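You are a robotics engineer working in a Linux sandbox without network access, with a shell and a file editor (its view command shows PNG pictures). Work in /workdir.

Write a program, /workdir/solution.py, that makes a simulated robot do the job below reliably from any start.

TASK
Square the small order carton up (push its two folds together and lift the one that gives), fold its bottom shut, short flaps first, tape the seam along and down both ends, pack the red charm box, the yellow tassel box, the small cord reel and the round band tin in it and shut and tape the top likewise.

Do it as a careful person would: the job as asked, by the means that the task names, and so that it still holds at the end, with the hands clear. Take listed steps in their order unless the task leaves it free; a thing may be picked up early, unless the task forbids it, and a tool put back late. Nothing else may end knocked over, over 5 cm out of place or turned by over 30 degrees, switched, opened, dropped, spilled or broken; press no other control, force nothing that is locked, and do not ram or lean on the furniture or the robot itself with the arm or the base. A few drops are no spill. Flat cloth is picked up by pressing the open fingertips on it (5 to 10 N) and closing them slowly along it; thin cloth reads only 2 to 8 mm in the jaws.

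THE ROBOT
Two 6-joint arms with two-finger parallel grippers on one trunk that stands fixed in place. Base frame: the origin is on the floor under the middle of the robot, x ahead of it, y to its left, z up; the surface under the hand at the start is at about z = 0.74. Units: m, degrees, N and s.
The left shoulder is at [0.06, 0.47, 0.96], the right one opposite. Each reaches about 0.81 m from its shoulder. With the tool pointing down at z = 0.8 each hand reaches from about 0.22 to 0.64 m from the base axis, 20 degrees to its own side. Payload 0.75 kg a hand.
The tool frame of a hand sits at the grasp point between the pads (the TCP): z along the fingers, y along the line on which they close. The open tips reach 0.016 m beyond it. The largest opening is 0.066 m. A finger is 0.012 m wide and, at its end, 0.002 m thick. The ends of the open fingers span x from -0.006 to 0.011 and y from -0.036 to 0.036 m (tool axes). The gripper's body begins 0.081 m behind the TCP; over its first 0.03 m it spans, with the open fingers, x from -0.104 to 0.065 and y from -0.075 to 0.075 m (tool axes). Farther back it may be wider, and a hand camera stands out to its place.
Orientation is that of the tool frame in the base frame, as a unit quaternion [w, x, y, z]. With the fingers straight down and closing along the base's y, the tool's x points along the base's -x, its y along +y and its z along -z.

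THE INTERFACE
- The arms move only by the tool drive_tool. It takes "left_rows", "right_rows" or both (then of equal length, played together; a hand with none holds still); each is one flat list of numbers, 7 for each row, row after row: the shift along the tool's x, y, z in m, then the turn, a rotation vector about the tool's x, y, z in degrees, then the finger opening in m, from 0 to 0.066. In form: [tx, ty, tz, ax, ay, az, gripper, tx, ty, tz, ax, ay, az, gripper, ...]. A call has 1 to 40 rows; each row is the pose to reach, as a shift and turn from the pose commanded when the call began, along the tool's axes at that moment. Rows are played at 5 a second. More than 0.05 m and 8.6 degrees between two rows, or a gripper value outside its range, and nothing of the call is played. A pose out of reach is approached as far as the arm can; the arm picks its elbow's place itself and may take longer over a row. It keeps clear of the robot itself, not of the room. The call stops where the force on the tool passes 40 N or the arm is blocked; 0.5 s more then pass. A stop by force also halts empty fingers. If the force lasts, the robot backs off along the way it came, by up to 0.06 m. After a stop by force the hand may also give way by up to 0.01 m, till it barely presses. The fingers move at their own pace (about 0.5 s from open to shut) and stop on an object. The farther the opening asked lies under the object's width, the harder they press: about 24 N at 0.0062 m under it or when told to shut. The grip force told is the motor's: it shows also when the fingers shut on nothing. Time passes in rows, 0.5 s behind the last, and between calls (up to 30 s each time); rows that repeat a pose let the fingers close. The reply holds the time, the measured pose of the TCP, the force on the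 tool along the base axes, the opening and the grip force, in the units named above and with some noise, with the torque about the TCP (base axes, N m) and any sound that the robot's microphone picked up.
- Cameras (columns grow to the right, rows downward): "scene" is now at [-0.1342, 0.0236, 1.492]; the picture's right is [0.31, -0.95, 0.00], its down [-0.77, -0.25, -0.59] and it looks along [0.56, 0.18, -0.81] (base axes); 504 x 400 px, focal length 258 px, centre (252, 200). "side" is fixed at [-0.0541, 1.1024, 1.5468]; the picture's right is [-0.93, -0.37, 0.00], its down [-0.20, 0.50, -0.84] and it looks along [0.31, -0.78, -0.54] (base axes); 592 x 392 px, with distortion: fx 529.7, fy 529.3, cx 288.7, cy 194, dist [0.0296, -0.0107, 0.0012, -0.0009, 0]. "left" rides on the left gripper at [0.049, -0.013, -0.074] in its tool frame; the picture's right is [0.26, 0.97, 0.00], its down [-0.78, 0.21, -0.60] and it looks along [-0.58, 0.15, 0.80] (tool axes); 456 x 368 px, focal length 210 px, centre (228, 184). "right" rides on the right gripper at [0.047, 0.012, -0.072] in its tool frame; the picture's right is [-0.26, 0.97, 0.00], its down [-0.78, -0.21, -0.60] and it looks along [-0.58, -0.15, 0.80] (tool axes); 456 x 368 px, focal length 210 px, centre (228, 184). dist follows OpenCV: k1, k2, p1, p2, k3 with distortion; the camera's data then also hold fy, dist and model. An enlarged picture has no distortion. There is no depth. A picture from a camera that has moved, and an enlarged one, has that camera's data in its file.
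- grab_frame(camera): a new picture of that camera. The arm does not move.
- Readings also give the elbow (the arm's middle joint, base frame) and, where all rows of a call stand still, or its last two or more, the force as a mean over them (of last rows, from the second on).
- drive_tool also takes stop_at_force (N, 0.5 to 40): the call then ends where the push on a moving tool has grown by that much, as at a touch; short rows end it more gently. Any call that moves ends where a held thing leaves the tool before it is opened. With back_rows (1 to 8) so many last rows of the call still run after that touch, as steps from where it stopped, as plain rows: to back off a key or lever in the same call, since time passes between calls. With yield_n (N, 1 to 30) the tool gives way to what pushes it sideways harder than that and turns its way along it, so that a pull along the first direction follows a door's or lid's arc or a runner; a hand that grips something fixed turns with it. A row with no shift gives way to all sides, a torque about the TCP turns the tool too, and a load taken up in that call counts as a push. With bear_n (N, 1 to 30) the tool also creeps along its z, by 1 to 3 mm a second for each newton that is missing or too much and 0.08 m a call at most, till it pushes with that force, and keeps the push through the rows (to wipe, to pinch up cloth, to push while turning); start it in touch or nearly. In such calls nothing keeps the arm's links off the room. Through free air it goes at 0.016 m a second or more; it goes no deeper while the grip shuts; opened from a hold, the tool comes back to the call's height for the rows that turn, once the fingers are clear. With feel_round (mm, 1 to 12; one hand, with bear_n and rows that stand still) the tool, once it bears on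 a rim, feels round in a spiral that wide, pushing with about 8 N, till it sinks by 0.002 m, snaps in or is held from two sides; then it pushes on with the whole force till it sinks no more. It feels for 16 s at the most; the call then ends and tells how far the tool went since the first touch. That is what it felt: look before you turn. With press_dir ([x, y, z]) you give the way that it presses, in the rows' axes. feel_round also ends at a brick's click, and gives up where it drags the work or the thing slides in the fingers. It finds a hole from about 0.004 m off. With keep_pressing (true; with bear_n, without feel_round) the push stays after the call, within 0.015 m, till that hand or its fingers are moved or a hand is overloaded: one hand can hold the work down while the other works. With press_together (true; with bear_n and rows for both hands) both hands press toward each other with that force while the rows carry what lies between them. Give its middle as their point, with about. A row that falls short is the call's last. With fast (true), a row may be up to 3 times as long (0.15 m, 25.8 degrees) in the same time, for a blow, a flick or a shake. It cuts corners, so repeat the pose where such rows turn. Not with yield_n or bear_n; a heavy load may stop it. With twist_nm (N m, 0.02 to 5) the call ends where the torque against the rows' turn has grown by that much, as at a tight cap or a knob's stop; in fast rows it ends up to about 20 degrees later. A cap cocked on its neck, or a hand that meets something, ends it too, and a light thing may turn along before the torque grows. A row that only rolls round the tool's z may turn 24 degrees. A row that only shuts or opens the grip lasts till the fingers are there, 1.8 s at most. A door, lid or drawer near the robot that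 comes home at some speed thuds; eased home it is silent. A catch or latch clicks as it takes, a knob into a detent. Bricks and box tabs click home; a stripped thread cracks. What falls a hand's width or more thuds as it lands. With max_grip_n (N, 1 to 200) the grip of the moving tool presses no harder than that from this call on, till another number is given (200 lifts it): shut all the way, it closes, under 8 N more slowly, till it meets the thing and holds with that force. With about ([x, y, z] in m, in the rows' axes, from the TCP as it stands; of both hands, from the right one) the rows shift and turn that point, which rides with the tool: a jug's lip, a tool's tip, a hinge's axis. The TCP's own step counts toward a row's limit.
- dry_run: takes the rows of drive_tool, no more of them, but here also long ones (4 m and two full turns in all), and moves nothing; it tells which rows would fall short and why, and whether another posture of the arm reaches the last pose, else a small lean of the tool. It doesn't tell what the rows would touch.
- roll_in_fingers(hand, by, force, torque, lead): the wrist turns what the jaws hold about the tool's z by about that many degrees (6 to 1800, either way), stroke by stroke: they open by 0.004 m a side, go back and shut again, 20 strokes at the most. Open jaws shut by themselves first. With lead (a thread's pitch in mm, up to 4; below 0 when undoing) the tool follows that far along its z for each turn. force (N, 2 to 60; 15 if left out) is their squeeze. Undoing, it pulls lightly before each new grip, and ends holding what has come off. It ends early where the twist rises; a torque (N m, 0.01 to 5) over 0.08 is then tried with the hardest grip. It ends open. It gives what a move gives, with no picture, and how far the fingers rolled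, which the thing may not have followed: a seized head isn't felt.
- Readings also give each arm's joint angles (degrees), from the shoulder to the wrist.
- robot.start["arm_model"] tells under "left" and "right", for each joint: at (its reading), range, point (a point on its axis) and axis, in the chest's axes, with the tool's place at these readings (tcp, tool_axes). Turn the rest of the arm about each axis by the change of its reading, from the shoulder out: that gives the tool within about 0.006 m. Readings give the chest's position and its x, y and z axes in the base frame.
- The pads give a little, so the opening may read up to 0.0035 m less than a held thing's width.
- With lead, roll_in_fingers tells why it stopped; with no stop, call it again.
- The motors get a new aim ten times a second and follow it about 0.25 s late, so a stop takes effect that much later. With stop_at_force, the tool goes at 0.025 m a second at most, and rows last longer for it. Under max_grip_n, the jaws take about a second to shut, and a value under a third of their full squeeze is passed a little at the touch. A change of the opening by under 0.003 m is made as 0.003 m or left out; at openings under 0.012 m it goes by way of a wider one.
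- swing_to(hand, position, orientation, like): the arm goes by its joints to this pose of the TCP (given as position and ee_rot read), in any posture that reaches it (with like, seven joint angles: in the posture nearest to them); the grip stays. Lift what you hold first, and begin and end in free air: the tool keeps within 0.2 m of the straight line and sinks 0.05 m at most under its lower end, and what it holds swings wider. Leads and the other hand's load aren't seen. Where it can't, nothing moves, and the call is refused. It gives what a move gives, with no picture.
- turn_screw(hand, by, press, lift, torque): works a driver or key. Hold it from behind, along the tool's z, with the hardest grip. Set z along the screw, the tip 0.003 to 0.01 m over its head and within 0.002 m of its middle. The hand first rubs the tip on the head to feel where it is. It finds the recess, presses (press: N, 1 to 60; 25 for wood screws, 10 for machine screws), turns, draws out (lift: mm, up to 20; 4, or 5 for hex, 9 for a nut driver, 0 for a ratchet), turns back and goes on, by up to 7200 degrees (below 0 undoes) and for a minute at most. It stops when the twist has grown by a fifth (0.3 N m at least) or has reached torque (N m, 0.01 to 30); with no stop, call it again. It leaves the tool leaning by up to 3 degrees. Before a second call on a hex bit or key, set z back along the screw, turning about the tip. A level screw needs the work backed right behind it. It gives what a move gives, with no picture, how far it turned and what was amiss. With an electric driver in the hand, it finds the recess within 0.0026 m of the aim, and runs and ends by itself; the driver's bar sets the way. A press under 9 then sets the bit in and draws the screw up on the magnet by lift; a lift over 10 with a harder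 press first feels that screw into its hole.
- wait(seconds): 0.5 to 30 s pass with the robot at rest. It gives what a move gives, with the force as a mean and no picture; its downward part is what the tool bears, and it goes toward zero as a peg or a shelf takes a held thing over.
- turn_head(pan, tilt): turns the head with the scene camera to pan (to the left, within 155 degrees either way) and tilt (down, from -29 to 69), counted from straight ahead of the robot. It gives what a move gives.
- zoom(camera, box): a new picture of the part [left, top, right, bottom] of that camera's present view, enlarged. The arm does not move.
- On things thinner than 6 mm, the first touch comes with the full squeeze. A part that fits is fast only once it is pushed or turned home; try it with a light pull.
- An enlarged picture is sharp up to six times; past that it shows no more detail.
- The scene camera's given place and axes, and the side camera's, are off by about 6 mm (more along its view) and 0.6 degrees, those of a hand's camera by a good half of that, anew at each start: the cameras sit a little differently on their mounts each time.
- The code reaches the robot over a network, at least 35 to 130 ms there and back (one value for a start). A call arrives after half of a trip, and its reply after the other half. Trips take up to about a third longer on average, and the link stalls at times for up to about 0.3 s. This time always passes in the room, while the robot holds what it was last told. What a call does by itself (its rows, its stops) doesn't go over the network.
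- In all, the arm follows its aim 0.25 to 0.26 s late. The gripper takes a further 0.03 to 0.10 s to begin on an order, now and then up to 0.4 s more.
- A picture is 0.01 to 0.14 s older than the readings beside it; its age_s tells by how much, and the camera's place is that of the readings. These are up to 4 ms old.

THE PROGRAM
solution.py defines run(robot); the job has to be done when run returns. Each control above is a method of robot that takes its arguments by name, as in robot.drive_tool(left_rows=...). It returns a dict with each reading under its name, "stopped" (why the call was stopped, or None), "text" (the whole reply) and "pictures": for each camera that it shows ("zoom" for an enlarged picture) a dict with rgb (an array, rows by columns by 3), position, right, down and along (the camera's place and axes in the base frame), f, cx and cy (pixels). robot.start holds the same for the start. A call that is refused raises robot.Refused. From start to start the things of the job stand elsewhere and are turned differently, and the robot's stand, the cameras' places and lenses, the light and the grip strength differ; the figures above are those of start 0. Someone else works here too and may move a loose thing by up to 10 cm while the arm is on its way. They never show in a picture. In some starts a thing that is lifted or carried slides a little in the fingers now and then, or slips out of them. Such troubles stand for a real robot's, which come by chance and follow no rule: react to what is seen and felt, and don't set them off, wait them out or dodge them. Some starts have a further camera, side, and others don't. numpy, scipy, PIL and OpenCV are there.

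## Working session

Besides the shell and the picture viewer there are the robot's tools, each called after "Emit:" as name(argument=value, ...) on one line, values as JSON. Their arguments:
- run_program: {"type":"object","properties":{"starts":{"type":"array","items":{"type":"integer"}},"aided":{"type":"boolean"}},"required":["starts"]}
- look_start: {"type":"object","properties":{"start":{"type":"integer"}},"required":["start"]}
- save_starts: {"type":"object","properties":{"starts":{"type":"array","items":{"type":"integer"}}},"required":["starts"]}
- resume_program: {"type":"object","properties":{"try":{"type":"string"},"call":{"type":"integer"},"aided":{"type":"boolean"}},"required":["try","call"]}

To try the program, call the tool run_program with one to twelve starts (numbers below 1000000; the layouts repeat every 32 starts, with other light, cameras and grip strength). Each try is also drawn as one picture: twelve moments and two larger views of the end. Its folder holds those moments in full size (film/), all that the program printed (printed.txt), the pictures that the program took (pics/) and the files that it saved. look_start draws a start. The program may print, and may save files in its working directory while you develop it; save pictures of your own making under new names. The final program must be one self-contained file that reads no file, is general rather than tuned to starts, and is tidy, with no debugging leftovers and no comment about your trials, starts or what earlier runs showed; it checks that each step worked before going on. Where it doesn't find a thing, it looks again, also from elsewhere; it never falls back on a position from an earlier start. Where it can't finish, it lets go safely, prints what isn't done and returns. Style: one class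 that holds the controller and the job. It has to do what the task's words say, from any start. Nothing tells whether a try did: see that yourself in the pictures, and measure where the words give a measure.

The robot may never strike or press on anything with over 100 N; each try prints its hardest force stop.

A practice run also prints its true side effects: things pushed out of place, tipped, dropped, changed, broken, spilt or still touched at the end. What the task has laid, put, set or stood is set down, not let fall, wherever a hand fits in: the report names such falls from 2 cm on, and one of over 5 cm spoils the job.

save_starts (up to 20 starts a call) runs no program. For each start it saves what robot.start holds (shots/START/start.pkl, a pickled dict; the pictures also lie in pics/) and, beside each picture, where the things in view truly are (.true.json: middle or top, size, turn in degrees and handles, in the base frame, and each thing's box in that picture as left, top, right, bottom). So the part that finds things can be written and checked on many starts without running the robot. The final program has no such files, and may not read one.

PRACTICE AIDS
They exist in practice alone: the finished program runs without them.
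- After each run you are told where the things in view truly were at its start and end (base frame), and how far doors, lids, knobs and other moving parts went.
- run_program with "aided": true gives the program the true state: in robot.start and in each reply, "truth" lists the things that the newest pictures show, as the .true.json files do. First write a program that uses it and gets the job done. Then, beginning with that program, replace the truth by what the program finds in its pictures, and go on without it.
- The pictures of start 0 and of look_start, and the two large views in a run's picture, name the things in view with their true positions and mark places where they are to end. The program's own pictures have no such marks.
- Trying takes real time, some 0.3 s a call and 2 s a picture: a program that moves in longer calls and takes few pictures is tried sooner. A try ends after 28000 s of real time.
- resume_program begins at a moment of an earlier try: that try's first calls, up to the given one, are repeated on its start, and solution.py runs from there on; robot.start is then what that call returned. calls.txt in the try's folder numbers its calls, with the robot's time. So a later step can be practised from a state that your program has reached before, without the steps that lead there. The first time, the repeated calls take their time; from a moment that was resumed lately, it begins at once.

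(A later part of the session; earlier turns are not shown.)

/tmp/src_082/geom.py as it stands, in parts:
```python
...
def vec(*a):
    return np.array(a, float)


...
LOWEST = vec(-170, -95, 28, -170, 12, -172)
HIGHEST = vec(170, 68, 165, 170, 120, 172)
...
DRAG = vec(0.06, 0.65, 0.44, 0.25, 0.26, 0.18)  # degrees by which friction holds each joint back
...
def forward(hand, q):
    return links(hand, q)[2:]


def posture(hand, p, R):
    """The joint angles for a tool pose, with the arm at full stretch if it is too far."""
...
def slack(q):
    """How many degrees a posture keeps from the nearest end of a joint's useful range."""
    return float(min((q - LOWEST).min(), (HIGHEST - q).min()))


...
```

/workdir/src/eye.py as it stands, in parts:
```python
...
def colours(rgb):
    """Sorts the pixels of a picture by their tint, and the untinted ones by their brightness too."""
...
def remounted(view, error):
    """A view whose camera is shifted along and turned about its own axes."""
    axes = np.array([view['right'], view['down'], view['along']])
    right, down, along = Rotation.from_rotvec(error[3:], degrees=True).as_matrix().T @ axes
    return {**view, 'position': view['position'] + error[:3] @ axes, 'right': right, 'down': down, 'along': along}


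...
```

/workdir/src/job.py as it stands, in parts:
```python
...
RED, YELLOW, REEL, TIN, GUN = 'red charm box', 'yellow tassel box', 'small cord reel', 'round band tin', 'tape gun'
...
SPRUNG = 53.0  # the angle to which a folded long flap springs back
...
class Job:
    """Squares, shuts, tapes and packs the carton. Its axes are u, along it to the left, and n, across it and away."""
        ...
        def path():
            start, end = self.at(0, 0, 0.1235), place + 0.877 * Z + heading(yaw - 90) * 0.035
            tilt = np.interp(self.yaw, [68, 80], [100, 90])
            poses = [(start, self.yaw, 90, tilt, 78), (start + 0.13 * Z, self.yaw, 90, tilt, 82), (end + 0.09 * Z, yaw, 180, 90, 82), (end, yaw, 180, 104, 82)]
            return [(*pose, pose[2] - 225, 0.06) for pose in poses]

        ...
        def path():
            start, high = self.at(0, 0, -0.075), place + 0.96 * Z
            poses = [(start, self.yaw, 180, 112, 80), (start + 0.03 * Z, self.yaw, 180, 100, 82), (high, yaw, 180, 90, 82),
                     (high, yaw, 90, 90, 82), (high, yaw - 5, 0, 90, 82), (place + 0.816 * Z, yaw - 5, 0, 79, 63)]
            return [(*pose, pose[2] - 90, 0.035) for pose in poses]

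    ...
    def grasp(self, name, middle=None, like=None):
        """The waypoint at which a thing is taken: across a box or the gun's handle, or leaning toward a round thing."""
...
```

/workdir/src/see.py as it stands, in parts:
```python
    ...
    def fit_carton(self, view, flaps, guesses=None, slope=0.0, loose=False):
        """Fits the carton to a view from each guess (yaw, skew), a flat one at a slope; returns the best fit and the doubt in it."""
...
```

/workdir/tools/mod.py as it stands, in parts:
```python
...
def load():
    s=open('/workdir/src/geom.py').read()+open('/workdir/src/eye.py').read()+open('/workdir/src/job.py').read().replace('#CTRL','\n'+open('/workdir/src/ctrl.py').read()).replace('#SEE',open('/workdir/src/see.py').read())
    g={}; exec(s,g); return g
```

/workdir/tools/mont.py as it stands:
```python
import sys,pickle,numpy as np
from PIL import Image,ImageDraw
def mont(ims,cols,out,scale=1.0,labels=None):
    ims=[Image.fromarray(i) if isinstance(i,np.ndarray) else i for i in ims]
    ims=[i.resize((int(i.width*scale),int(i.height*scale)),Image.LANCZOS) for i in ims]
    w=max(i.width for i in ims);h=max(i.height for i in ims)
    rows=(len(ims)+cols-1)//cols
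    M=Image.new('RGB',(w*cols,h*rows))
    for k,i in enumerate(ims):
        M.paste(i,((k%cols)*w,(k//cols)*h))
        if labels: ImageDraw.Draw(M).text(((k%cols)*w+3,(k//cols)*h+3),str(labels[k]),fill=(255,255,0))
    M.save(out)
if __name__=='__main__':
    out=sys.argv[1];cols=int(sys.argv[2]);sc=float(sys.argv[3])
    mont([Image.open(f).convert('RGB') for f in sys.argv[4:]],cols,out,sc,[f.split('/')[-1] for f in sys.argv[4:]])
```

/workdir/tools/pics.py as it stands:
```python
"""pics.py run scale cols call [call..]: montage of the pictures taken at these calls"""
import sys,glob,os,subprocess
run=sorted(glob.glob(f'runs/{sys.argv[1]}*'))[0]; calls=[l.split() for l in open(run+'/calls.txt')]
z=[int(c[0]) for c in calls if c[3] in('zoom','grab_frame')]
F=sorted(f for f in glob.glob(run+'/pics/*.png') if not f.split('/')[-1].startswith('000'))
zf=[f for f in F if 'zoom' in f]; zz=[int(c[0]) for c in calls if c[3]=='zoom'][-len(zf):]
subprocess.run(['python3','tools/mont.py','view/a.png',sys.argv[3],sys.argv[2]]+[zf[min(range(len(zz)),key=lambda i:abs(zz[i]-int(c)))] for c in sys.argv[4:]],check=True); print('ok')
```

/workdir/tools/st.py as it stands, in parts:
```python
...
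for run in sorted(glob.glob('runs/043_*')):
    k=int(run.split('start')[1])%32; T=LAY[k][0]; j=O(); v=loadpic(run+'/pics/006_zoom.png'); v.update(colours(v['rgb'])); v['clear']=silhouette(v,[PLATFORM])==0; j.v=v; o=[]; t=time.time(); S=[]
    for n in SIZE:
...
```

```bash
cd /workdir; sed -n '/## 17/,$p' runs/102_start136/log.txt | grep -v "thing\|tips" | cut -c1-200 | awk 'NR<75'; echo; grep -h "near" runs/102_start1{36,40}/log.txt | grep taped
```

```text
## 17 tape the top @610
[613]   carton 4% E(-3,-4,0) wall89 R88 L88 N46 F52 d(2,4) yaw139 z792 t90 | [90, 51, 52]
[620|931] clamped : L e(-9,-1,2) F(-11,13,3) g60 R e(-0,-2,-2) F(11,-6,-1) g0 | wall89 R88 L88 N46 F52 d(5,2) yaw138 z793 t90
[622|933] clamped : L e(-7,-1,2) F(-10,12,4) g60 R e(2,-2,-1) F(12,-6,1) g0 | wall89 R88 L88 N46 F52 d(7,-0) yaw136 z794 t90
[624|935] clamped : L e(-6,-1,1) F(-10,11,4) g60 R e(1,-2,2) F(4,-6,-1) g0 | wall89 R88 L88 N45 F52 pitch-4 d(1,10) yaw138 z794 t90
[627]   carton 4% E(-7,-5,1) wall89 R88 L88 N45 F52 d(1,10) yaw138 z792 t90 | [90, 51, 52]
[630]   carton 4% E(-6,-5,1) wall89 R88 L88 N45 F52 d(6,5) yaw138 z792 t90 | [90, 52, 52]
[637|945] clamped : L e(-13,-1,2) F(-14,15,8) g60 R e(-0,-3,1) F(12,-8,-2) g0 | wall89 R88 L88 N46 F52 d(7,3) yaw137 z793 t90
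[639|947] clamped : L e(-10,-2,1) F(-9,6,7) g60 R e(3,-4,3) F(12,-6,-1) g0 | wall89 R88 L88 N46 F52 d(9,2) yaw136 z794 t90
[641|949] clamped : L e(-8,-0,1) F(-11,12,4) g60 R e(2,-3,6) F(6,-7,0) g0 | wall89 R88 L88 N44 F52 pitch-5 d(3,11) yaw138 z794 t90
[644]   carton 3% E(-6,-4,1) wall89 R88 L88 N45 F52 d(3,10) yaw138 z792 t90 | [90, 51, 53]
[648|959] tent : L e(-11,-9,10) F(-2,-4,17) g46 R e(2,2,3) F(0,0,-1) g0 | wall89 L89 N68 R89 F67 d(5,5) yaw138 z792 t90
[664|973] at tape: L e(-11,-9,10) F(-2,-7,18) g46 R e(2,2,2) F(-3,0,1) g44 gunyaw-12/-10.0 tool-18
[667|976] gripped tape: L e(-11,-9,9) F(0,-7,17) g46 R e(3,1,1) F(-4,-0,4) g23 gunyaw-12/-12.0 tool-18
[670]   carton 4% E(-1,-5,1) wall89 L89 N68 F67 R89 d(5,5) yaw138 z792 t90 | [90, 90, 90]
   roller [-8,-0,-21] [2,3,0] 0.09
   seen(-148,20,47) TRUE(-148,23,46) lean6 w(3,-6) rot(4,6,1)
   lean -35
[675] roll -152,0 read(-153,4,1) F(2,-3,-6) g21.7 TRUE(-154,2,-7) lean-16 w(1,2) rot(3,5,1)
[677] roll -150,-47 read(-152,7,-48) F(2,-3,-3) g21.7 TRUE(-151,-1,-62) lean-33 w(-1,2) rot(2,4,1)
[681] roll -134,-47 read(-121,1,-39) F(-2,-3,-4) g23.4 TRUE(-135,-6,-69) lean-27 w(-1,2) rot(3,4,8) rip
[683] roll -121,-47 read(-120,2,-43) F(-10,4,-4) g23.4 TRUE(-134,-8,-72) lean-27 w(-1,2) rot(2,4,8)
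[685] roll -121,-37 read(-120,0,-36) F(-6,1,-6) g23.4 TRUE(-136,-9,-67) lean-26 w(-1,2) rot(3,4,9)
[687] roll -121,-26 read(-120,-0,-26) F(-5,1,-7) g23.4 TRUE(-136,-9,-56) lean-26 w(-1,2) rot(3,4,9) rip
[689] roll -121,-15 read(-120,-0,-15) F(-6,0,-7) g23.4 TRUE(-134,-8,-43) lean-27 w(-1,2) rot(3,4,8) snap, rip
[691] roll -121,-5 read(-120,-0,-4) F(-6,-0,-7) g23.4 TRUE(-134,-7,-33) lean-26 w(-1,2) rot(3,4,8) rip
[693] roll -121,6 read(-120,-0,6) F(-7,0,-7) g23.4 TRUE(-134,-8,-21) lean-27 w(-1,2) rot(2,4,8)
[695] roll -121,17 read(-120,-0,17) F(-5,-0,-6) g23.4 TRUE(-135,-7,-11) lean-26 w(-1,2) rot(3,4,8) rip
[697] roll -121,27 read(-118,2,34) F(-5,1,-2) g23.4 TRUE(-127,-5,9) lean-29 w(0,2) rot(3,4,7)
[699] roll -121,38 read(-106,1,42) F(-2,0,-8) g22.7 TRUE(-116,-1,15) lean-29 w(-1,2) rot(3,5,7)
[701] roll -105,36 read(-124,-6,41) F(-5,4,-2) g21.7 TRUE(-127,-1,36) lean7 w(4,-0) rot(4,6,2)
[705] roll -105,8 read(-98,14,18) F(-3,1,10) g23.8 TRUE(-121,-2,10) lean8 w(-2,4) rot(-1,1,8)
[707] roll -25,8 read(-75,11,11) F(-13,5,2) g34.3 TRUE(-129,-5,10) lean22 w(-7,6) rot(-5,0,17)
   STOP 711 in row 14 (right hand): the arm was blocked r97,-86,-14 F3,0,-0
     q 48,5,0,96,-0,46,-6 goal 71,10,89,-24,55,28 grip 17.0
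!TROUBLE stopped in row 14 (right hand): the arm was blocked
   route 48,4,78,-0,65,-7 52,-16,94,-10,68,-52 6,-7,125,-14,46,-157
[720]   carton 5% E(-6,-1,1)  R88 N41 d(106,18) yaw116 z792 t90 | [90, 93, 93]
[723]   carton 6% E(-7,-2,1) wall89 L88 R88 N41 F47 d(6,1) yaw116 z792 t90 | [90, 90, 90]
[730|1065] clamped : L e(-6,10,-2) F(-11,21,11) g60 R e(3,-4,1) F(-0,-15,3) g0 | wall89 R88 L88 N41 F47 d(6,1) yaw116 z792 t90 snap
[732|1067] clamped : L e(-8,11,-2) F(-10,20,3) g60 R e(1,1,0) F(2,-10,8) g0 | wall89 R88 L88 N41 F47 d(-94,21) yaw116 z793 t90
[734|1069] clamped : L e(2,10,-1) F(-8,9,-0) g60 R e(1,-5,1) F(1,-11,7) g0 | wall89 R88 L88 N41 F46 d(3,5) yaw139 z792 t90
[737]   carton 6% E(-9,-4,-0) wall89 R88 L88 N41 F46 d(2,5) yaw140 z792 t90 | [90, 90, 90]
[741|1080] tent : L e(-10,-12,11) F(-4,0,19) g45 R e(-2,-5,-9) F(0,0,-2) g0 | wall89 L89 N68 R89 F65 d(9,4) yaw140 z792 t90
[759|1094] at tape: L e(-10,-13,11) F(-5,1,20) g45 R e(1,-0,0) F(-1,1,1) g44 gunyaw-13/-12.0 tool-19
[762|1098] gripped tape: L e(-10,-13,10) F(-3,-0,19) g45 R e(2,1,0) F(-2,1,2) g22 gunyaw-13/-15.0 tool-19
[765]   carton 4% E(-3,-6,1) wall89 L89 N68 F66 R89 d(11,4) yaw139 z792 t90 | [90, 90, 90]
   roller [-6,-1,-19] [3,2,1] 0.08
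   seen(-149,18,40) TRUE(-154,21,36) lean6 w(3,-5) rot(4,5,1)
   lean -35
[771] roll -152,0 read(-152,-4,-0) F(3,-2,-5) g21.7 TRUE(-156,-8,-12) lean-15 w(2,2) rot(3,4,1)
[773] roll -150,-36 read(-145,-4,-39) F(3,-3,-5) g21.7 TRUE(-146,-12,-57) lean-32 w(-1,2) rot(2,4,2)
[776] roll -134,-36 read(-124,3,-29) F(-1,-3,-4) g22.7 TRUE(-135,-4,-59) lean-29 w(-2,2) rot(3,4,7) rip
[778] roll -124,-36 read(-120,5,-34) F(-11,3,-4) g23.1 TRUE(-135,-1,-67) lean-27 w(-1,2) rot(3,4,8)
[780] roll -124,-25 read(-120,4,-25) F(-5,1,-7) g23.4 TRUE(-135,-3,-58) lean-27 w(-2,2) rot(3,3,8) rip
[782] roll -124,-15 read(-120,5,-15) F(-6,1,-6) g23.4 TRUE(-135,-3,-47) lean-27 w(-2,2) rot(3,3,8) snap, rip
[784] roll -124,-4 read(-121,5,-6) F(-5,2,-6) g23.4 TRUE(-135,-3,-37) lean-28 w(-2,2) rot(3,3,8)
[786] roll -124,6 read(-121,4,5) F(-6,1,-6) g23.4 TRUE(-135,-3,-27) lean-27 w(-2,2) rot(3,4,8) rip
[788] roll -124,17 read(-121,4,16) F(-6,0,-6) g23.4 TRUE(-136,-1,-16) lean-27 w(-2,2) rot(3,4,8) rip
[790] roll -124,28 read(-121,4,27) F(-5,0,-7) g23.4 TRUE(-135,-2,-4) lean-28 w(-2,2) rot(3,4,8)
[792] roll -124,38 read(-110,6,42) F(-2,0,-6) g22.4 TRUE(-117,2,15) lean-31 w(-1,3) rot(4,4,5)
[794] roll -105,36 read(-124,1,40) F(-3,3,-3) g21.7 TRUE(-128,-0,33) lean5 w(-1,1) rot(-0,5,1)
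[798] roll -105,8 read(-97,13,21) F(-3,-0,4) g23.1 TRUE(-119,3,10) lean6 w(-0,1) rot(0,3,7)
[800] roll -25,8 read(-73,12,16) F(-12,3,2) g33.3 TRUE(-126,4,11) lean21 w(-5,2) rot(-3,2,15)
[805] roll 132,8 read(146,33,-16) F(-11,-2,-1) g32.9 TRUE(20,-36,-1) lean32 w(-12,25) rot(-17,-15,18) snap
   lean 62
   TEXT 806 right hand out of reach, approached as far as the arm can: row 20 (row 20: the arm is stretched; short by 0.004 m and 1.0 degrees)
[807] roll 155,-15 read(227,20,22) F(-4,-2,-5) g22.0 TRUE(169,15,-2) lean51 w(-2,-5) rot(-1,7,-3)
   STOP 808 in row 2 (right hand): the arm was blocked r-28,27,-46 F1,-0,3
     q 104,60,0,47,-68,94,32 goal 101,47,63,-68,90,40 grip 22.2
!TROUBLE stopped in row 2 (right hand): the arm was blocked
   route 104,53,40,-70,99,20 111,41,44,-72,109,13 6,-7,125,-14,46,-157
[817]   carton 5% E(-2,-3,-0)  N41 R88 F52 d(54,3) yaw142 z792 t90 | [90, 90, 90]
[820]   carton 6% E(-2,-5,-0) wall89 L88 R88 N41 F52 d(2,3) yaw142 z792 t90 | [90, 90, 90]

   taped near 1.99 7.08
   taped near 1.85 3.88
   taped near 2.44 8.11
   taped near 3.07 4.53
```

```bash
cd /workdir; sed -n '/## 1 /,/## 3/p' runs/102_start140/log.txt | grep -v "thing\|tips" | cut -c1-200; python3 tools/pics.py 102_start145 0.9 2 172 193; cp view/a.png view/b.png; python3 tools/pics.py 102_start138 0.9 2 79 87;  python3 tools/mont.py view/c.png 1 1 view/b.png view/a.png
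```

```text
## 1 make room @37
[38|31] aside band [0.563,-0.161,0.755] [0.563,-0.23,0.755]: item-tcp(-230,231,368) t0
[63|50] at band: R e(0,-0,-0) F(-5,-3,2) g66 item-tcp(7,10,9) t0
[66|54] gripped band: R e(1,1,-0) F(-3,-2,2) g53 item-tcp(8,9,9) t0
   route 35,56,51,0,42,-0 35,54,53,-0,41,0 22,34,93,24,24,-38
[74|66] aside cord [0.383,-0.193,0.759] [0.343,-0.51,0.759]: item-tcp(-46,205,368) t0
[91|82] at cord: R e(1,0,1) F(1,1,1) g66 item-tcp(7,5,6) t0
[94|86] gripped cord: R e(-0,0,-1) F(-0,0,4) g53 item-tcp(5,6,5) t0
   route 29,21,117,51,35,-98 6,-4,130,62,16,-111 -23,-0,152,78,23,-118
## 2 square the carton @101
[104]   carton 1% E(0,-0,-0) wall2 | [4, 0, 0]
[110|116] touch 0.74: L e(0,0,0) F(-4,3,14) g39 R e(-1,-1,2) F(-1,0,0) g66 | wall2
[112|119] touch 0.74: L e(0,0,-0) F(-4,3,15) g39 R e(0,0,0) F(-5,-5,16) g66 | wall2
[114|123] folds 0.224 -0.201 [0.74,0.74]: L e(1,0,-0) F(-0,16,19) g40 R e(6,-14,-3) F(-7,-28,21) g66 | wall2
   STOP 115 in row 12 (left hand): limit at 42 N  l-1,1,0 F-3,1,9
!TROUBLE stopped in row 12 (left hand): the force on the tool passed its limit at 42 N (the reading
[119]   carton 1% E(0,-4,-2) wall2 | [4, 0, 0]
[120]   carton 1% E(0,-4,-2) wall2 | [4, 0, 0]
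[127]   carton 1% E(0,-0,-0) wall2 | [4, 0, 0]
[131|152] touch 0.741: L e(0,0,0) F(-5,4,16) g39 R e(0,-1,-1) F(-0,0,2) g66 | wall2
[133|155] touch 0.739: L e(0,0,-0) F(-3,3,20) g39 R e(0,0,0) F(-2,-1,10) g65 | wall2
[135|159] folds 0.225 -0.198 [0.741,0.739]: L e(-1,1,-1) F(-3,17,16) g39 R e(3,-12,-3) F(-4,-23,11) g66 | wall2
[137|165] opened 25 0.0: L e(-1,-0,-0) F(-1,14,6) g40 R e(-1,-1,-6) F(-0,-12,1) g66 | wall26
[138]   carton 3% E(1,-3,-2) wall26 pitch5 d(103,1) yaw90 z742 t0 | [29, 0, 0]
[140|169] opened 56 0.0: L e(-8,-5,-5) F(2,2,-2) g40 R e(-5,1,-6) F(-2,-7,1) g66 | wall57 d(69,-6) yaw89 z747 t2
[142|172] opened 70 -1.091: L e(-5,2,-10) F(-2,4,-2) g40 R e(-0,-0,-1) F(3,-1,0) g66 | wall62 pitch-6 d(-75,4) yaw91 z754 t3
[144|174] opened 85 -0.754: L e(-6,2,-9) F(0,1,-1) g40 R e(-0,-2,-3) F(-1,-4,1) g66 | wall83 pitch7 d(-73,1) yaw90 z748 t2
[146|175] opened 85 -0.079: L e(-6,2,-9) F(1,1,-2) g40 R e(-1,-1,-3) F(-1,-4,2) g66 | wall83 pitch7 d(-74,0) yaw90 z747 t2
[148|176] opened 85 0.292: L e(-7,2,-9) F(-0,1,-1) g40 R e(-1,-0,-3) F(-1,-4,1) g66 | wall84 pitch7 d(-73,0) yaw90 z747 t2
[152|185] leaning : L e(-4,-1,-4) F(0,-0,-2) g40 R e(3,-8,-2) F(-8,-16,22) g66 | wall135 d(8,8) yaw90 z742 t0
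[155]   carton 2% E(1,1,1) wall78 d(6,7) yaw90 z742 t0 | [77, 0, 0]
## 3 stand the carton up @155
ok
ok
```

View /workdir/view/c.png

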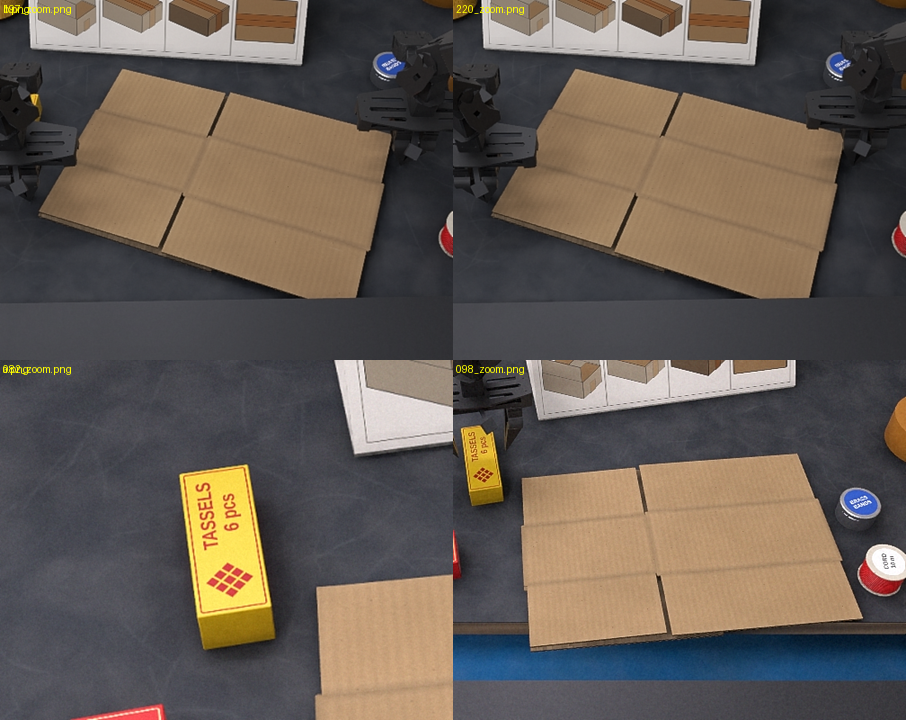

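```bash
cd /workdir; grep -h " tent " runs/0[6-9]*/log.txt runs/10*/log.txt | sed -E 's/.*tent : L e\(([^)]*)\) F\(([^)]*)\).*\| (.*) d\(.*/\1 \2 \3/' | awk '{split($1,a,","); n=0;f=0; for(i=3;i<=NF;i++){if($i~/^N/)n=substr($i,2); if($i~/^F/)f=substr($i,2)}; print a[3], (n<85||f<85)?"BAD"n"/"f:"ok"}' | sort -n | uniq -c | tr '\n' ';'
cat > /tmp/t.py <<'E'
import sys,pickle,numpy as np
sys.path.insert(0,'tools'); from mod import load
g=load(); globals().update(g)
J=Job.__new__(Job); J.__dict__.update(pickle.load(open('runs/102_start138/st1.pkl','rb')))
w=J.grasp(YELLOW); q=posture('left',w.p,w.R); print(w.p,w.R[:,2],q,slack(q),forward('left',q)[0]-w.p,LOWEST,HIGHEST,DRAG,J.leaflet)
L=pickle.load(open('dev/layouts.pkl','rb')); print(type(L)); 
E
python3 /tmp/t.py; sed -n '/^def posture/,/^def slack/p' src/geom.py; grep -n "def slack" -A4 src/geom.py
```

```text
      1 -14 BAD1/1;     12 -1 ok;      1  BAD71/70;      2  ok;      3 -0 ok;      1 0 BAD1/90;      2 0 ok;      1 1 BAD1/90;     24 1 ok;     11 2 ok;      1 3 BAD90/4;     21 3 ok;     34 4 ok;      2 5 BAD83/86;     23 5 ok;      1 6 BAD75/78;      8 6 ok;      6 7 ok;      4 8 ok;      1 10 BAD68/67;      1 11 BAD68/65;      1 11 BAD74/75;      1 12 BAD78/83;[0.54686754 0.14602233 0.767     ] [ 0.  0. -1.] [-33.64109934  63.04987034  41.52497555   0.          75.4251541
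 -45.19268154] 4.950129656572116 [ 0.00000000e+00 -2.77555756e-17 -1.11022302e-16] [-170.  -95.   28. -170.   12. -172.] [170.  68. 165. 170. 120. 172.] [0.06 0.65 0.44 0.25 0.26 0.18] (array([ 0.82532638, -0.13223716,  0.80074129]), array([[ 0.97029573,  0.        ,  0.2419219 ],
       [ 0.        ,  1.        ,  0.        ],
       [-0.2419219 ,  0.        ,  0.97029573]]), array([0.15      , 0.24134739, 0.2       ]))
<class 'dict'>
def posture(hand, p, R):
    """The joint angles for a tool pose, with the arm at full stretch if it is too far."""
    w = p - WRIST * R[:, 2] - shoulder(hand)
    d = np.clip(norm(w), 0.05, UPPER + FORE - 1e-6)
    bend = np.degrees(np.arccos((d * d - UPPER ** 2 - FORE ** 2) / (2 * UPPER * FORE)))
    lean = np.degrees(np.arctan2(norm(w[:2]), w[2]) - np.arccos((UPPER ** 2 + d * d - FORE ** 2) / (2 * UPPER * d)))
    M = (turn(Z, azimuth(w)) @ turn(Y, lean + bend)).T @ R
    pitch = np.degrees(np.arccos(np.clip(M[2, 2], -1, 1)))
    return vec(azimuth(w), lean - CRANK, bend + CRANK, azimuth(M[:, 2]), pitch, azimuth(vec(-M[2, 0], M[2, 1])))


def slack(q):
116:def slack(q):
117-    """How many degrees a posture keeps from the nearest end of a joint's useful range."""
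118-    return float(min((q - LOWEST).min(), (HIGHEST - q).min()))
119-
120-
```

```bash
cd /workdir; sed -n '40,70p' runs/102_start138/calls.txt | tr '\n' ';'; ls runs/102_start138; grep -h "at tassel\|at charm" runs/09*/log.txt runs/10*/log.txt | sed -E 's/.*L e\(([^)]*)\) F\(([^)]*)\).*/\1|\2/' | tr '\n' ' ' | cut -c1-900; python3 - <<'E'
import pickle
s=pickle.load(open('/workdir/shots/0/start.pkl','rb'))
print([ (j.get('range')) for j in s['arm_model']['left']['joints']] if 'joints' in s['arm_model']['left'] else s['arm_model']['left'])
E
```

```text
40 36.9 s drive_tool;41 37.0 s grab_frame;42 38.2 s drive_tool;43 39.0 s drive_tool;44 39.1 s grab_frame;45 40.0 s drive_tool;46 41.0 s drive_tool;47 41.9 s drive_tool;48 42.9 s drive_tool;49 44.9 s drive_tool;50 48.4 s drive_tool;51 48.5 s zoom;52 48.8 s zoom;53 49.2 s zoom;54 49.3 s zoom;55 53.1 s drive_tool;56 53.2 s grab_frame;57 54.2 s drive_tool;58 55.0 s drive_tool;59 55.8 s drive_tool;60 55.9 s grab_frame;61 56.7 s drive_tool;62 57.5 s drive_tool;63 58.4 s drive_tool;64 59.3 s drive_tool;65 60.3 s drive_tool;66 61.3 s drive_tool;67 62.3 s drive_tool;68 64.5 s drive_tool;69 67.8 s drive_tool;70 67.9 s zoom;calls.txt
film
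film.png
log.txt
pics
printed.txt
solution.py
st0.pkl
st1.pkl
-1,-0,-1|1,0,0 0,-0,-1|-0,0,2 -1,-1,2|-1,0,1 1,-1,1|-0,-0,2 1,-1,2|0,-1,1 2,-0,2|-0,-0,1 2,1,1|1,-1,1 -0,-1,1|-2,0,0 -1,1,-2|-3,3,1 -0,-1,2|-0,-0,1 -1,1,0|0,0,1 1,0,2|1,-0,1 1,1,1|0,-1,1 1,-1,1|-1,1,1 0,0,-0|1,0,2 0,2,3|1,-0,1 -0,-0,0|-1,1,0 -1,-2,1|0,-0,1 -3,1,1|-2,-0,1 2,-2,3|1,-0,1 1,-1,1|1,0,1 -1,1,1|-0,1,0 1,-1,0|1,-0,1 0,1,0|0,-0,1 -0,0,2|1,-1,2 0,-1,0|1,0,3 -1,-0,-1|0,-0,1 -1,1,0|-2,1,1 -1,0,3|1,-0,1 1,1,0|0,-0,0 1,-1,2|0,0,1 2,-1,2|1,-1,1 -2,0,3|-0,-0,1 
{'at': [38.99, 0.94, 0.0, 99.58, -0.13, 80.26, 38.81], 'range': [[-175.0, 175.0], [-104.0, 70.0], [0.0, 0.0], [2.0, 178.0], [-175.0, 175.0], [-105.0, 126.0], [-175.0, 175.0]], 'point': [[0.06, 0.47, -0.048], [0.06, 0.47, 0.0], [0.06, 0.47, 0.0], [0.1101, 0.4295, 0.299], [0.2629, 0.3057, 0.2625], [0.3393, 0.2438, 0.2443], [0.3384, 0.2449, 0.1395]], 'axis': [[0.0, 0.0, -1.0], [0.6292, 0.7772, 0.0], [0.0, 0.0, 0.0], [0.6292, 0.7772, 0.0], [-0.7642, 0.6187, 0.1824], [0.6296, 0.777, 0.0022], [0.009, -0.0102, 0.9999]], 'slides': [False, False, False, False, False, False, False], 'tcp': [0.3376, 0.2459, 0.0445], 'tool_axes': [[-1.0, 0.0028, 0.0082], [0.0029, 0.9999, 0.0101], [-0.0082, 0.0102, -0.9999]]}
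```

```bash
cd /workdir; for s in 140 136; do sed -n '/## 13/,/## 17/p' runs/102_start$s/log.txt | grep "inside\|held\|near down\|shorts\|far down\|STOP\|TROUBLE\|TEXT" | cut -c1-190; done; python3 - <<'E'
import pickle,numpy as np
L=pickle.load(open('/workdir/dev/layouts.pkl','rb'))
k=list(L)[0]; 
def yaw(T):
    T={t['name']:t for t in T} if isinstance(T,list) else T
    t=T['small order carton']; return t['yaw']%180
print({k:round(yaw(v)) for k,v in L.items() if not 79<yaw(v)<112})
E
grep -n "" runs/099_start140/printed.txt | head -5 | cut -c1-150; ls runs/099_start140/pics | grep zoom.png | tail -75 | tr '\n' ' ' | sed 's/_zoom.png//g'
```

```text
   inside  tassel(29,41,-80) y1 t0 charm(14,-35,-78) y0 t0 band(54,25,-49) y75 t0 cord(4,-32,-41) y-39 t0 wall88 L-0 R-0 d(1,-0) yaw96 z792 t90
[589|838] shorts in : L e(8,0,1) F(1,1,6) g65 R e(8,-3,6) F(-0,-1,6) g66 | wall88 L83 R73 F-1 d(1,-0) yaw96 z792 t90
[593|843] shorts bent : L e(8,0,0) F(1,1,4) g65 R e(-2,3,-0) F(3,4,-0) g21 | wall88 R151 L84 F-1 d(0,-0) yaw96 z792 t90
[601|874] held : L e(4,-0,7) F(2,-0,3) g50 R e(0,-6,-4) F(-0,0,1) g0 | wall88 L88 F-1 N-43 R92 d(3,3) yaw96 z792 t90
[603|881] near down : L e(1,-1,7) F(-0,0,2) g50 R e(3,-2,-3) F(0,-5,5) g0 | wall88 L89 N85 F-1 R92 d(3,3) yaw96 z792 t90
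[648|960] far down : L e(10,10,-3) F(-2,1,6) g0 R e(-1,1,0) F(-1,-2,0) g0 | wall89 F84 L90 N46 R92 d(-3,7) yaw139 z792 t90
   inside  tassel(18,35,-79) y-1 t0 charm(3,-36,-77) y-3 t0 band(64,19,-48) y-1 t0 cord(5,-26,-40) y57 t0 wall89 L-0 R0 d(1,2) yaw94 z793 t90
[531|765] shorts in : L e(6,1,6) F(-1,0,6) g65 R e(7,-1,6) F(-0,-2,5) g66 | wall89 R70 L68 F1 d(1,2) yaw94 z793 t90
[535|770] shorts bent : L e(6,1,5) F(-0,1,4) g65 R e(4,1,3) F(3,2,-1) g24 | wall89 L69 R137 F1 d(1,2) yaw94 z793 t90
[543|800] held : L e(2,-2,7) F(4,-2,2) g50 R e(1,-2,-4) F(-0,-3,1) g0 | wall89 L99 F1 N-43 R87 d(4,5) yaw93 z793 t90
[545|808] near down : L e(-0,-2,9) F(0,-1,3) g50 R e(4,-3,-3) F(1,-4,5) g0 | wall89 L98 N87 F1 R90 d(4,3) yaw94 z793 t90
[607|902] far down : L e(11,13,-6) F(-1,3,7) g0 R e(0,-1,-2) F(-1,-1,-1) g0 | wall89 F90 L90 N46 R90 d(1,6) yaw139 z793 t90
1:Trying again to pack the red charm box, because a finger landed on something beside the red charm box.
2:Trying again to fold the far top flap, because the far flap did not fold.
3:Trying again to fold the far top flap, because stopped in row 15 (left hand): the arm was blocked.
4:Trying again to fold the far top flap, because the far flap did not fold.
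5:Trying again to fold the far top flap, because the far flap did not fold.
209 219 223 234 240 258 261 289 323 324 331 340 346 362 365 375 377 394 408 409 424 425 426 427 448 461 462 478 491 492 510 523 526 530 540 543 550 553 564 568 571 577 580 586 589 595 598 610 613 619 622 634 637 648 651 661 664 670 673 679 682 691 694 704 707 718 721 727 731 740 743 752 755 766 769 Traceback (most recent call last):
  File "<stdin>", line 7, in <module>
  File "<stdin>", line 6, in yaw
TypeError: tuple indices must be integers or slices, not str
```

```bash
cd /workdir; cat > /tmp/t.py <<'E'
import sys,pickle,json,cv2,numpy as np
sys.path.insert(0,'tools'); from mod import load
g=load(); globals().update(g)
J=Job.__new__(Job); J.__dict__.update(pickle.load(open('runs/102_start140/st16.pkl','rb')))
for n,c,yaw in ((543,(.385,.025),96),(553,(.385,.025),96),(564,(.375,-.12),140),(568,(.375,-.12),140),(577,(.375,-.12),140),(586,(.375,-.12),140)):
    f=f'runs/099_start140/pics/{n}_zoom'; j=json.load(open(f+'.json')); rgb=cv2.imread(f+'.png')[...,::-1]
    v={k:np.asarray(x) for k,x in j.items()}; v['rgb']=rgb; v=remounted(v,J.mount['scene']); v.update(colours(rgb)); v['clear']=~(v['grey']&(v['light']<-.35))
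    J.centre=vec(*c,.843); J.yaw=yaw
    print(n,[(np.round(x[[2,4,5]]).tolist(),round(100*d,1)) for x,d in (J.fit_carton(v,(near,-4,92)) for near in (SPRUNG,-5))])
L=pickle.load(open('dev/layouts.pkl','rb')); print(str(L[0])[:200])
E
python3 /tmp/t.py; python3 tools/mont.py view/a.png 3 0.62 runs/099_start140/pics/{530,540,543,550,553,564}_zoom.png; grep -n "" runs/099_start140/calls.txt | sed -n '470,505p' | cut -d: -f2 | awk '{printf "%s:%s %s; ",$1,$2,substr($4,1,5)}'
```

```text
543 [([95.0, 54.0, -4.0], np.float64(6.7)), ([96.0, -6.0, -3.0], np.float64(6.6))]
553 [([94.0, 54.0, -4.0], np.float64(7.2)), ([94.0, -6.0, -4.0], np.float64(7.2))]
564 [([137.0, 57.0, -13.0], np.float64(27.7)), ([137.0, -3.0, -13.0], np.float64(26.2))]
568 [([138.0, 55.0, -7.0], np.float64(8.8)), ([138.0, -7.0, -8.0], np.float64(8.0))]
577 [([142.0, 55.0, -2.0], np.float64(5.1)), ([142.0, -5.0, -1.0], np.float64(3.4))]
586 [([140.0, 55.0, -2.0], np.float64(4.8)), ([140.0, -6.0, -2.0], np.float64(3.6))]
({'small order carton': {'name': 'small order carton', 'centre': [0.432, 0.135, 0.742], 'size': [0.24, 0.101, 0.004], 'yaw': -90.0, 'tilt': 0, 'foot_top_z': [0.74, 0.743]}, 'red charm box': {'name': '
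470:791.5 drive; 471:792.8 drive; 472:796.2 drive; 473:800.4 drive; 474:800.5 zoom; 475:805.4 drive; 476:809.3 drive; 477:809.4 zoom; 478:809.7 grab_; 479:810.0 grab_; 480:812.2 drive; 481:812.3 zoom; 482:814.8 drive; 483:815.9 drive; 484:816.9 drive; 485:818.9 drive; 486:820.4 drive; 487:822.2 drive; 488:834.7 wait; 489:837.1 drive; 490:837.2 zoom; 491:841.7 drive; 492:849.4 drive; 493:849.4 zoom; 494:853.2 drive; 495:860.5 drive; 496:873.0 wait; 497:875.7 drive; 498:878.6 drive; 499:878.7 zoom; 500:882.0 drive; 501:887.3 drive; 502:887.3 zoom; 503:887.7 grab_; 504:887.9 grab_; 505:889.3 drive; 
```

View /workdir/view/a.png

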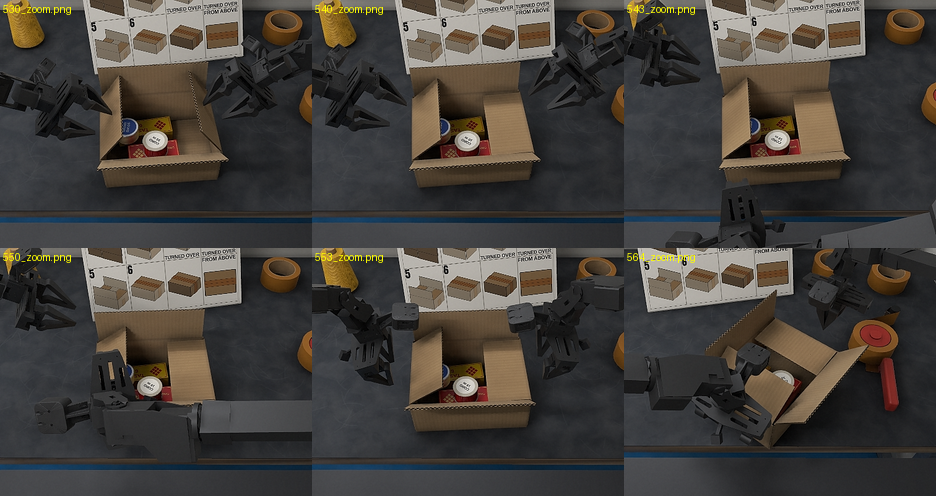

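```bash
cd /workdir; for f in runs/0[89]*/log.txt runs/10*/log.txt; do sed -n '/^## 15/,/^## 16/p' $f | grep "held\|near down" | sed -E 's/.*\] (held|near down) : L e\(([^)]*)\) F\(([^)]*)\).* R e\(([^)]*)\).*\|(.*) d\(.*/\2 \3 \5/' | awk -v f=${f#runs/} '{s="";for(i=3;i<=NF;i++) if($i~/^[LN]/) s=s $i; split($1,a,","); split($2,b,","); printf "%s z%s f%s %s | ", (NR==1?substr(f,1,length(f)-8):""), a[3], b[3], s} END{if(NR)print ""}'; done | sed 's/_start/_/' ; python3 - <<'E'
import pickle
L=pickle.load(open('/workdir/dev/layouts.pkl','rb'))
print({k:y for k,v in L.items() for y in [round(v[0]['small order carton']['yaw']%180)] if not 79<y<112})
E
```

```text
082_17 z7 f3 L98N-44 |  z8 f3 L96N84 | 
084_1 z10 f4 L100N-45 |  z10 f2 L101N90 | 
084_17 z7 f3 L97N-43 |  z8 f2 L95N84 | 
084_2 z5 f2 L96N-43 |  z4 f2 L97N91 | 
084_23 z9 f3 L101N-43 |  z9 f3 L101N91 | 
084_31 z7 f3 L95N-43 |  z7 f3 L94N90 | 
084_6 z6 f3 L95N-44 |  z8 f3 L93N89 | 
088_10 z10 f4 L97N-46 |  z9 f2 L98N90 | 
088_12 z13 f6 L80N-43 |  z10 f0 L89N86 | 
088_30 z7 f3 L97N-43 |  z7 f3 L97N90 | 
088_5 z8 f4 L89N-42 |  z7 f1 L90N90 | 
088_7 z6 f4 L94N-44 |  z6 f3 L94N87 | 
088_9 z5 f3 L96N-44 |  z6 f2 L96N90 | 
092_16 z9 f2 L94N-42 |  z10 f2 L93N90 | 
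092_18 z9 f3 L100N-43 |  z10 f3 L99N91 | 
092_19 z6 f3 L88N-45 |  z4 f3 L91N90 | 
092_20 z6 f3 L90N-46 |  z4 f2 L92N90 | 
092_21 z7 f3 L96N-44 |  z7 f2 L96N89 | 
092_22 z12 f4 L94N-44 |  z12 f4 L94N90 | 
092_25 z6 f3 L87N-44 |  z5 f-0 L90N90 | 
095_15 z7 f3 L90N-45 |  z5 f2 L93N90 | 
102_136 z7 f2 L99N-43 |  z9 f3 L98N87 | 
102_140 z7 f3 L88N-43 |  z7 f2 L89N85 | Traceback (most recent call last):
  File "<stdin>", line 3, in <module>
KeyError: 'small order carton'
```

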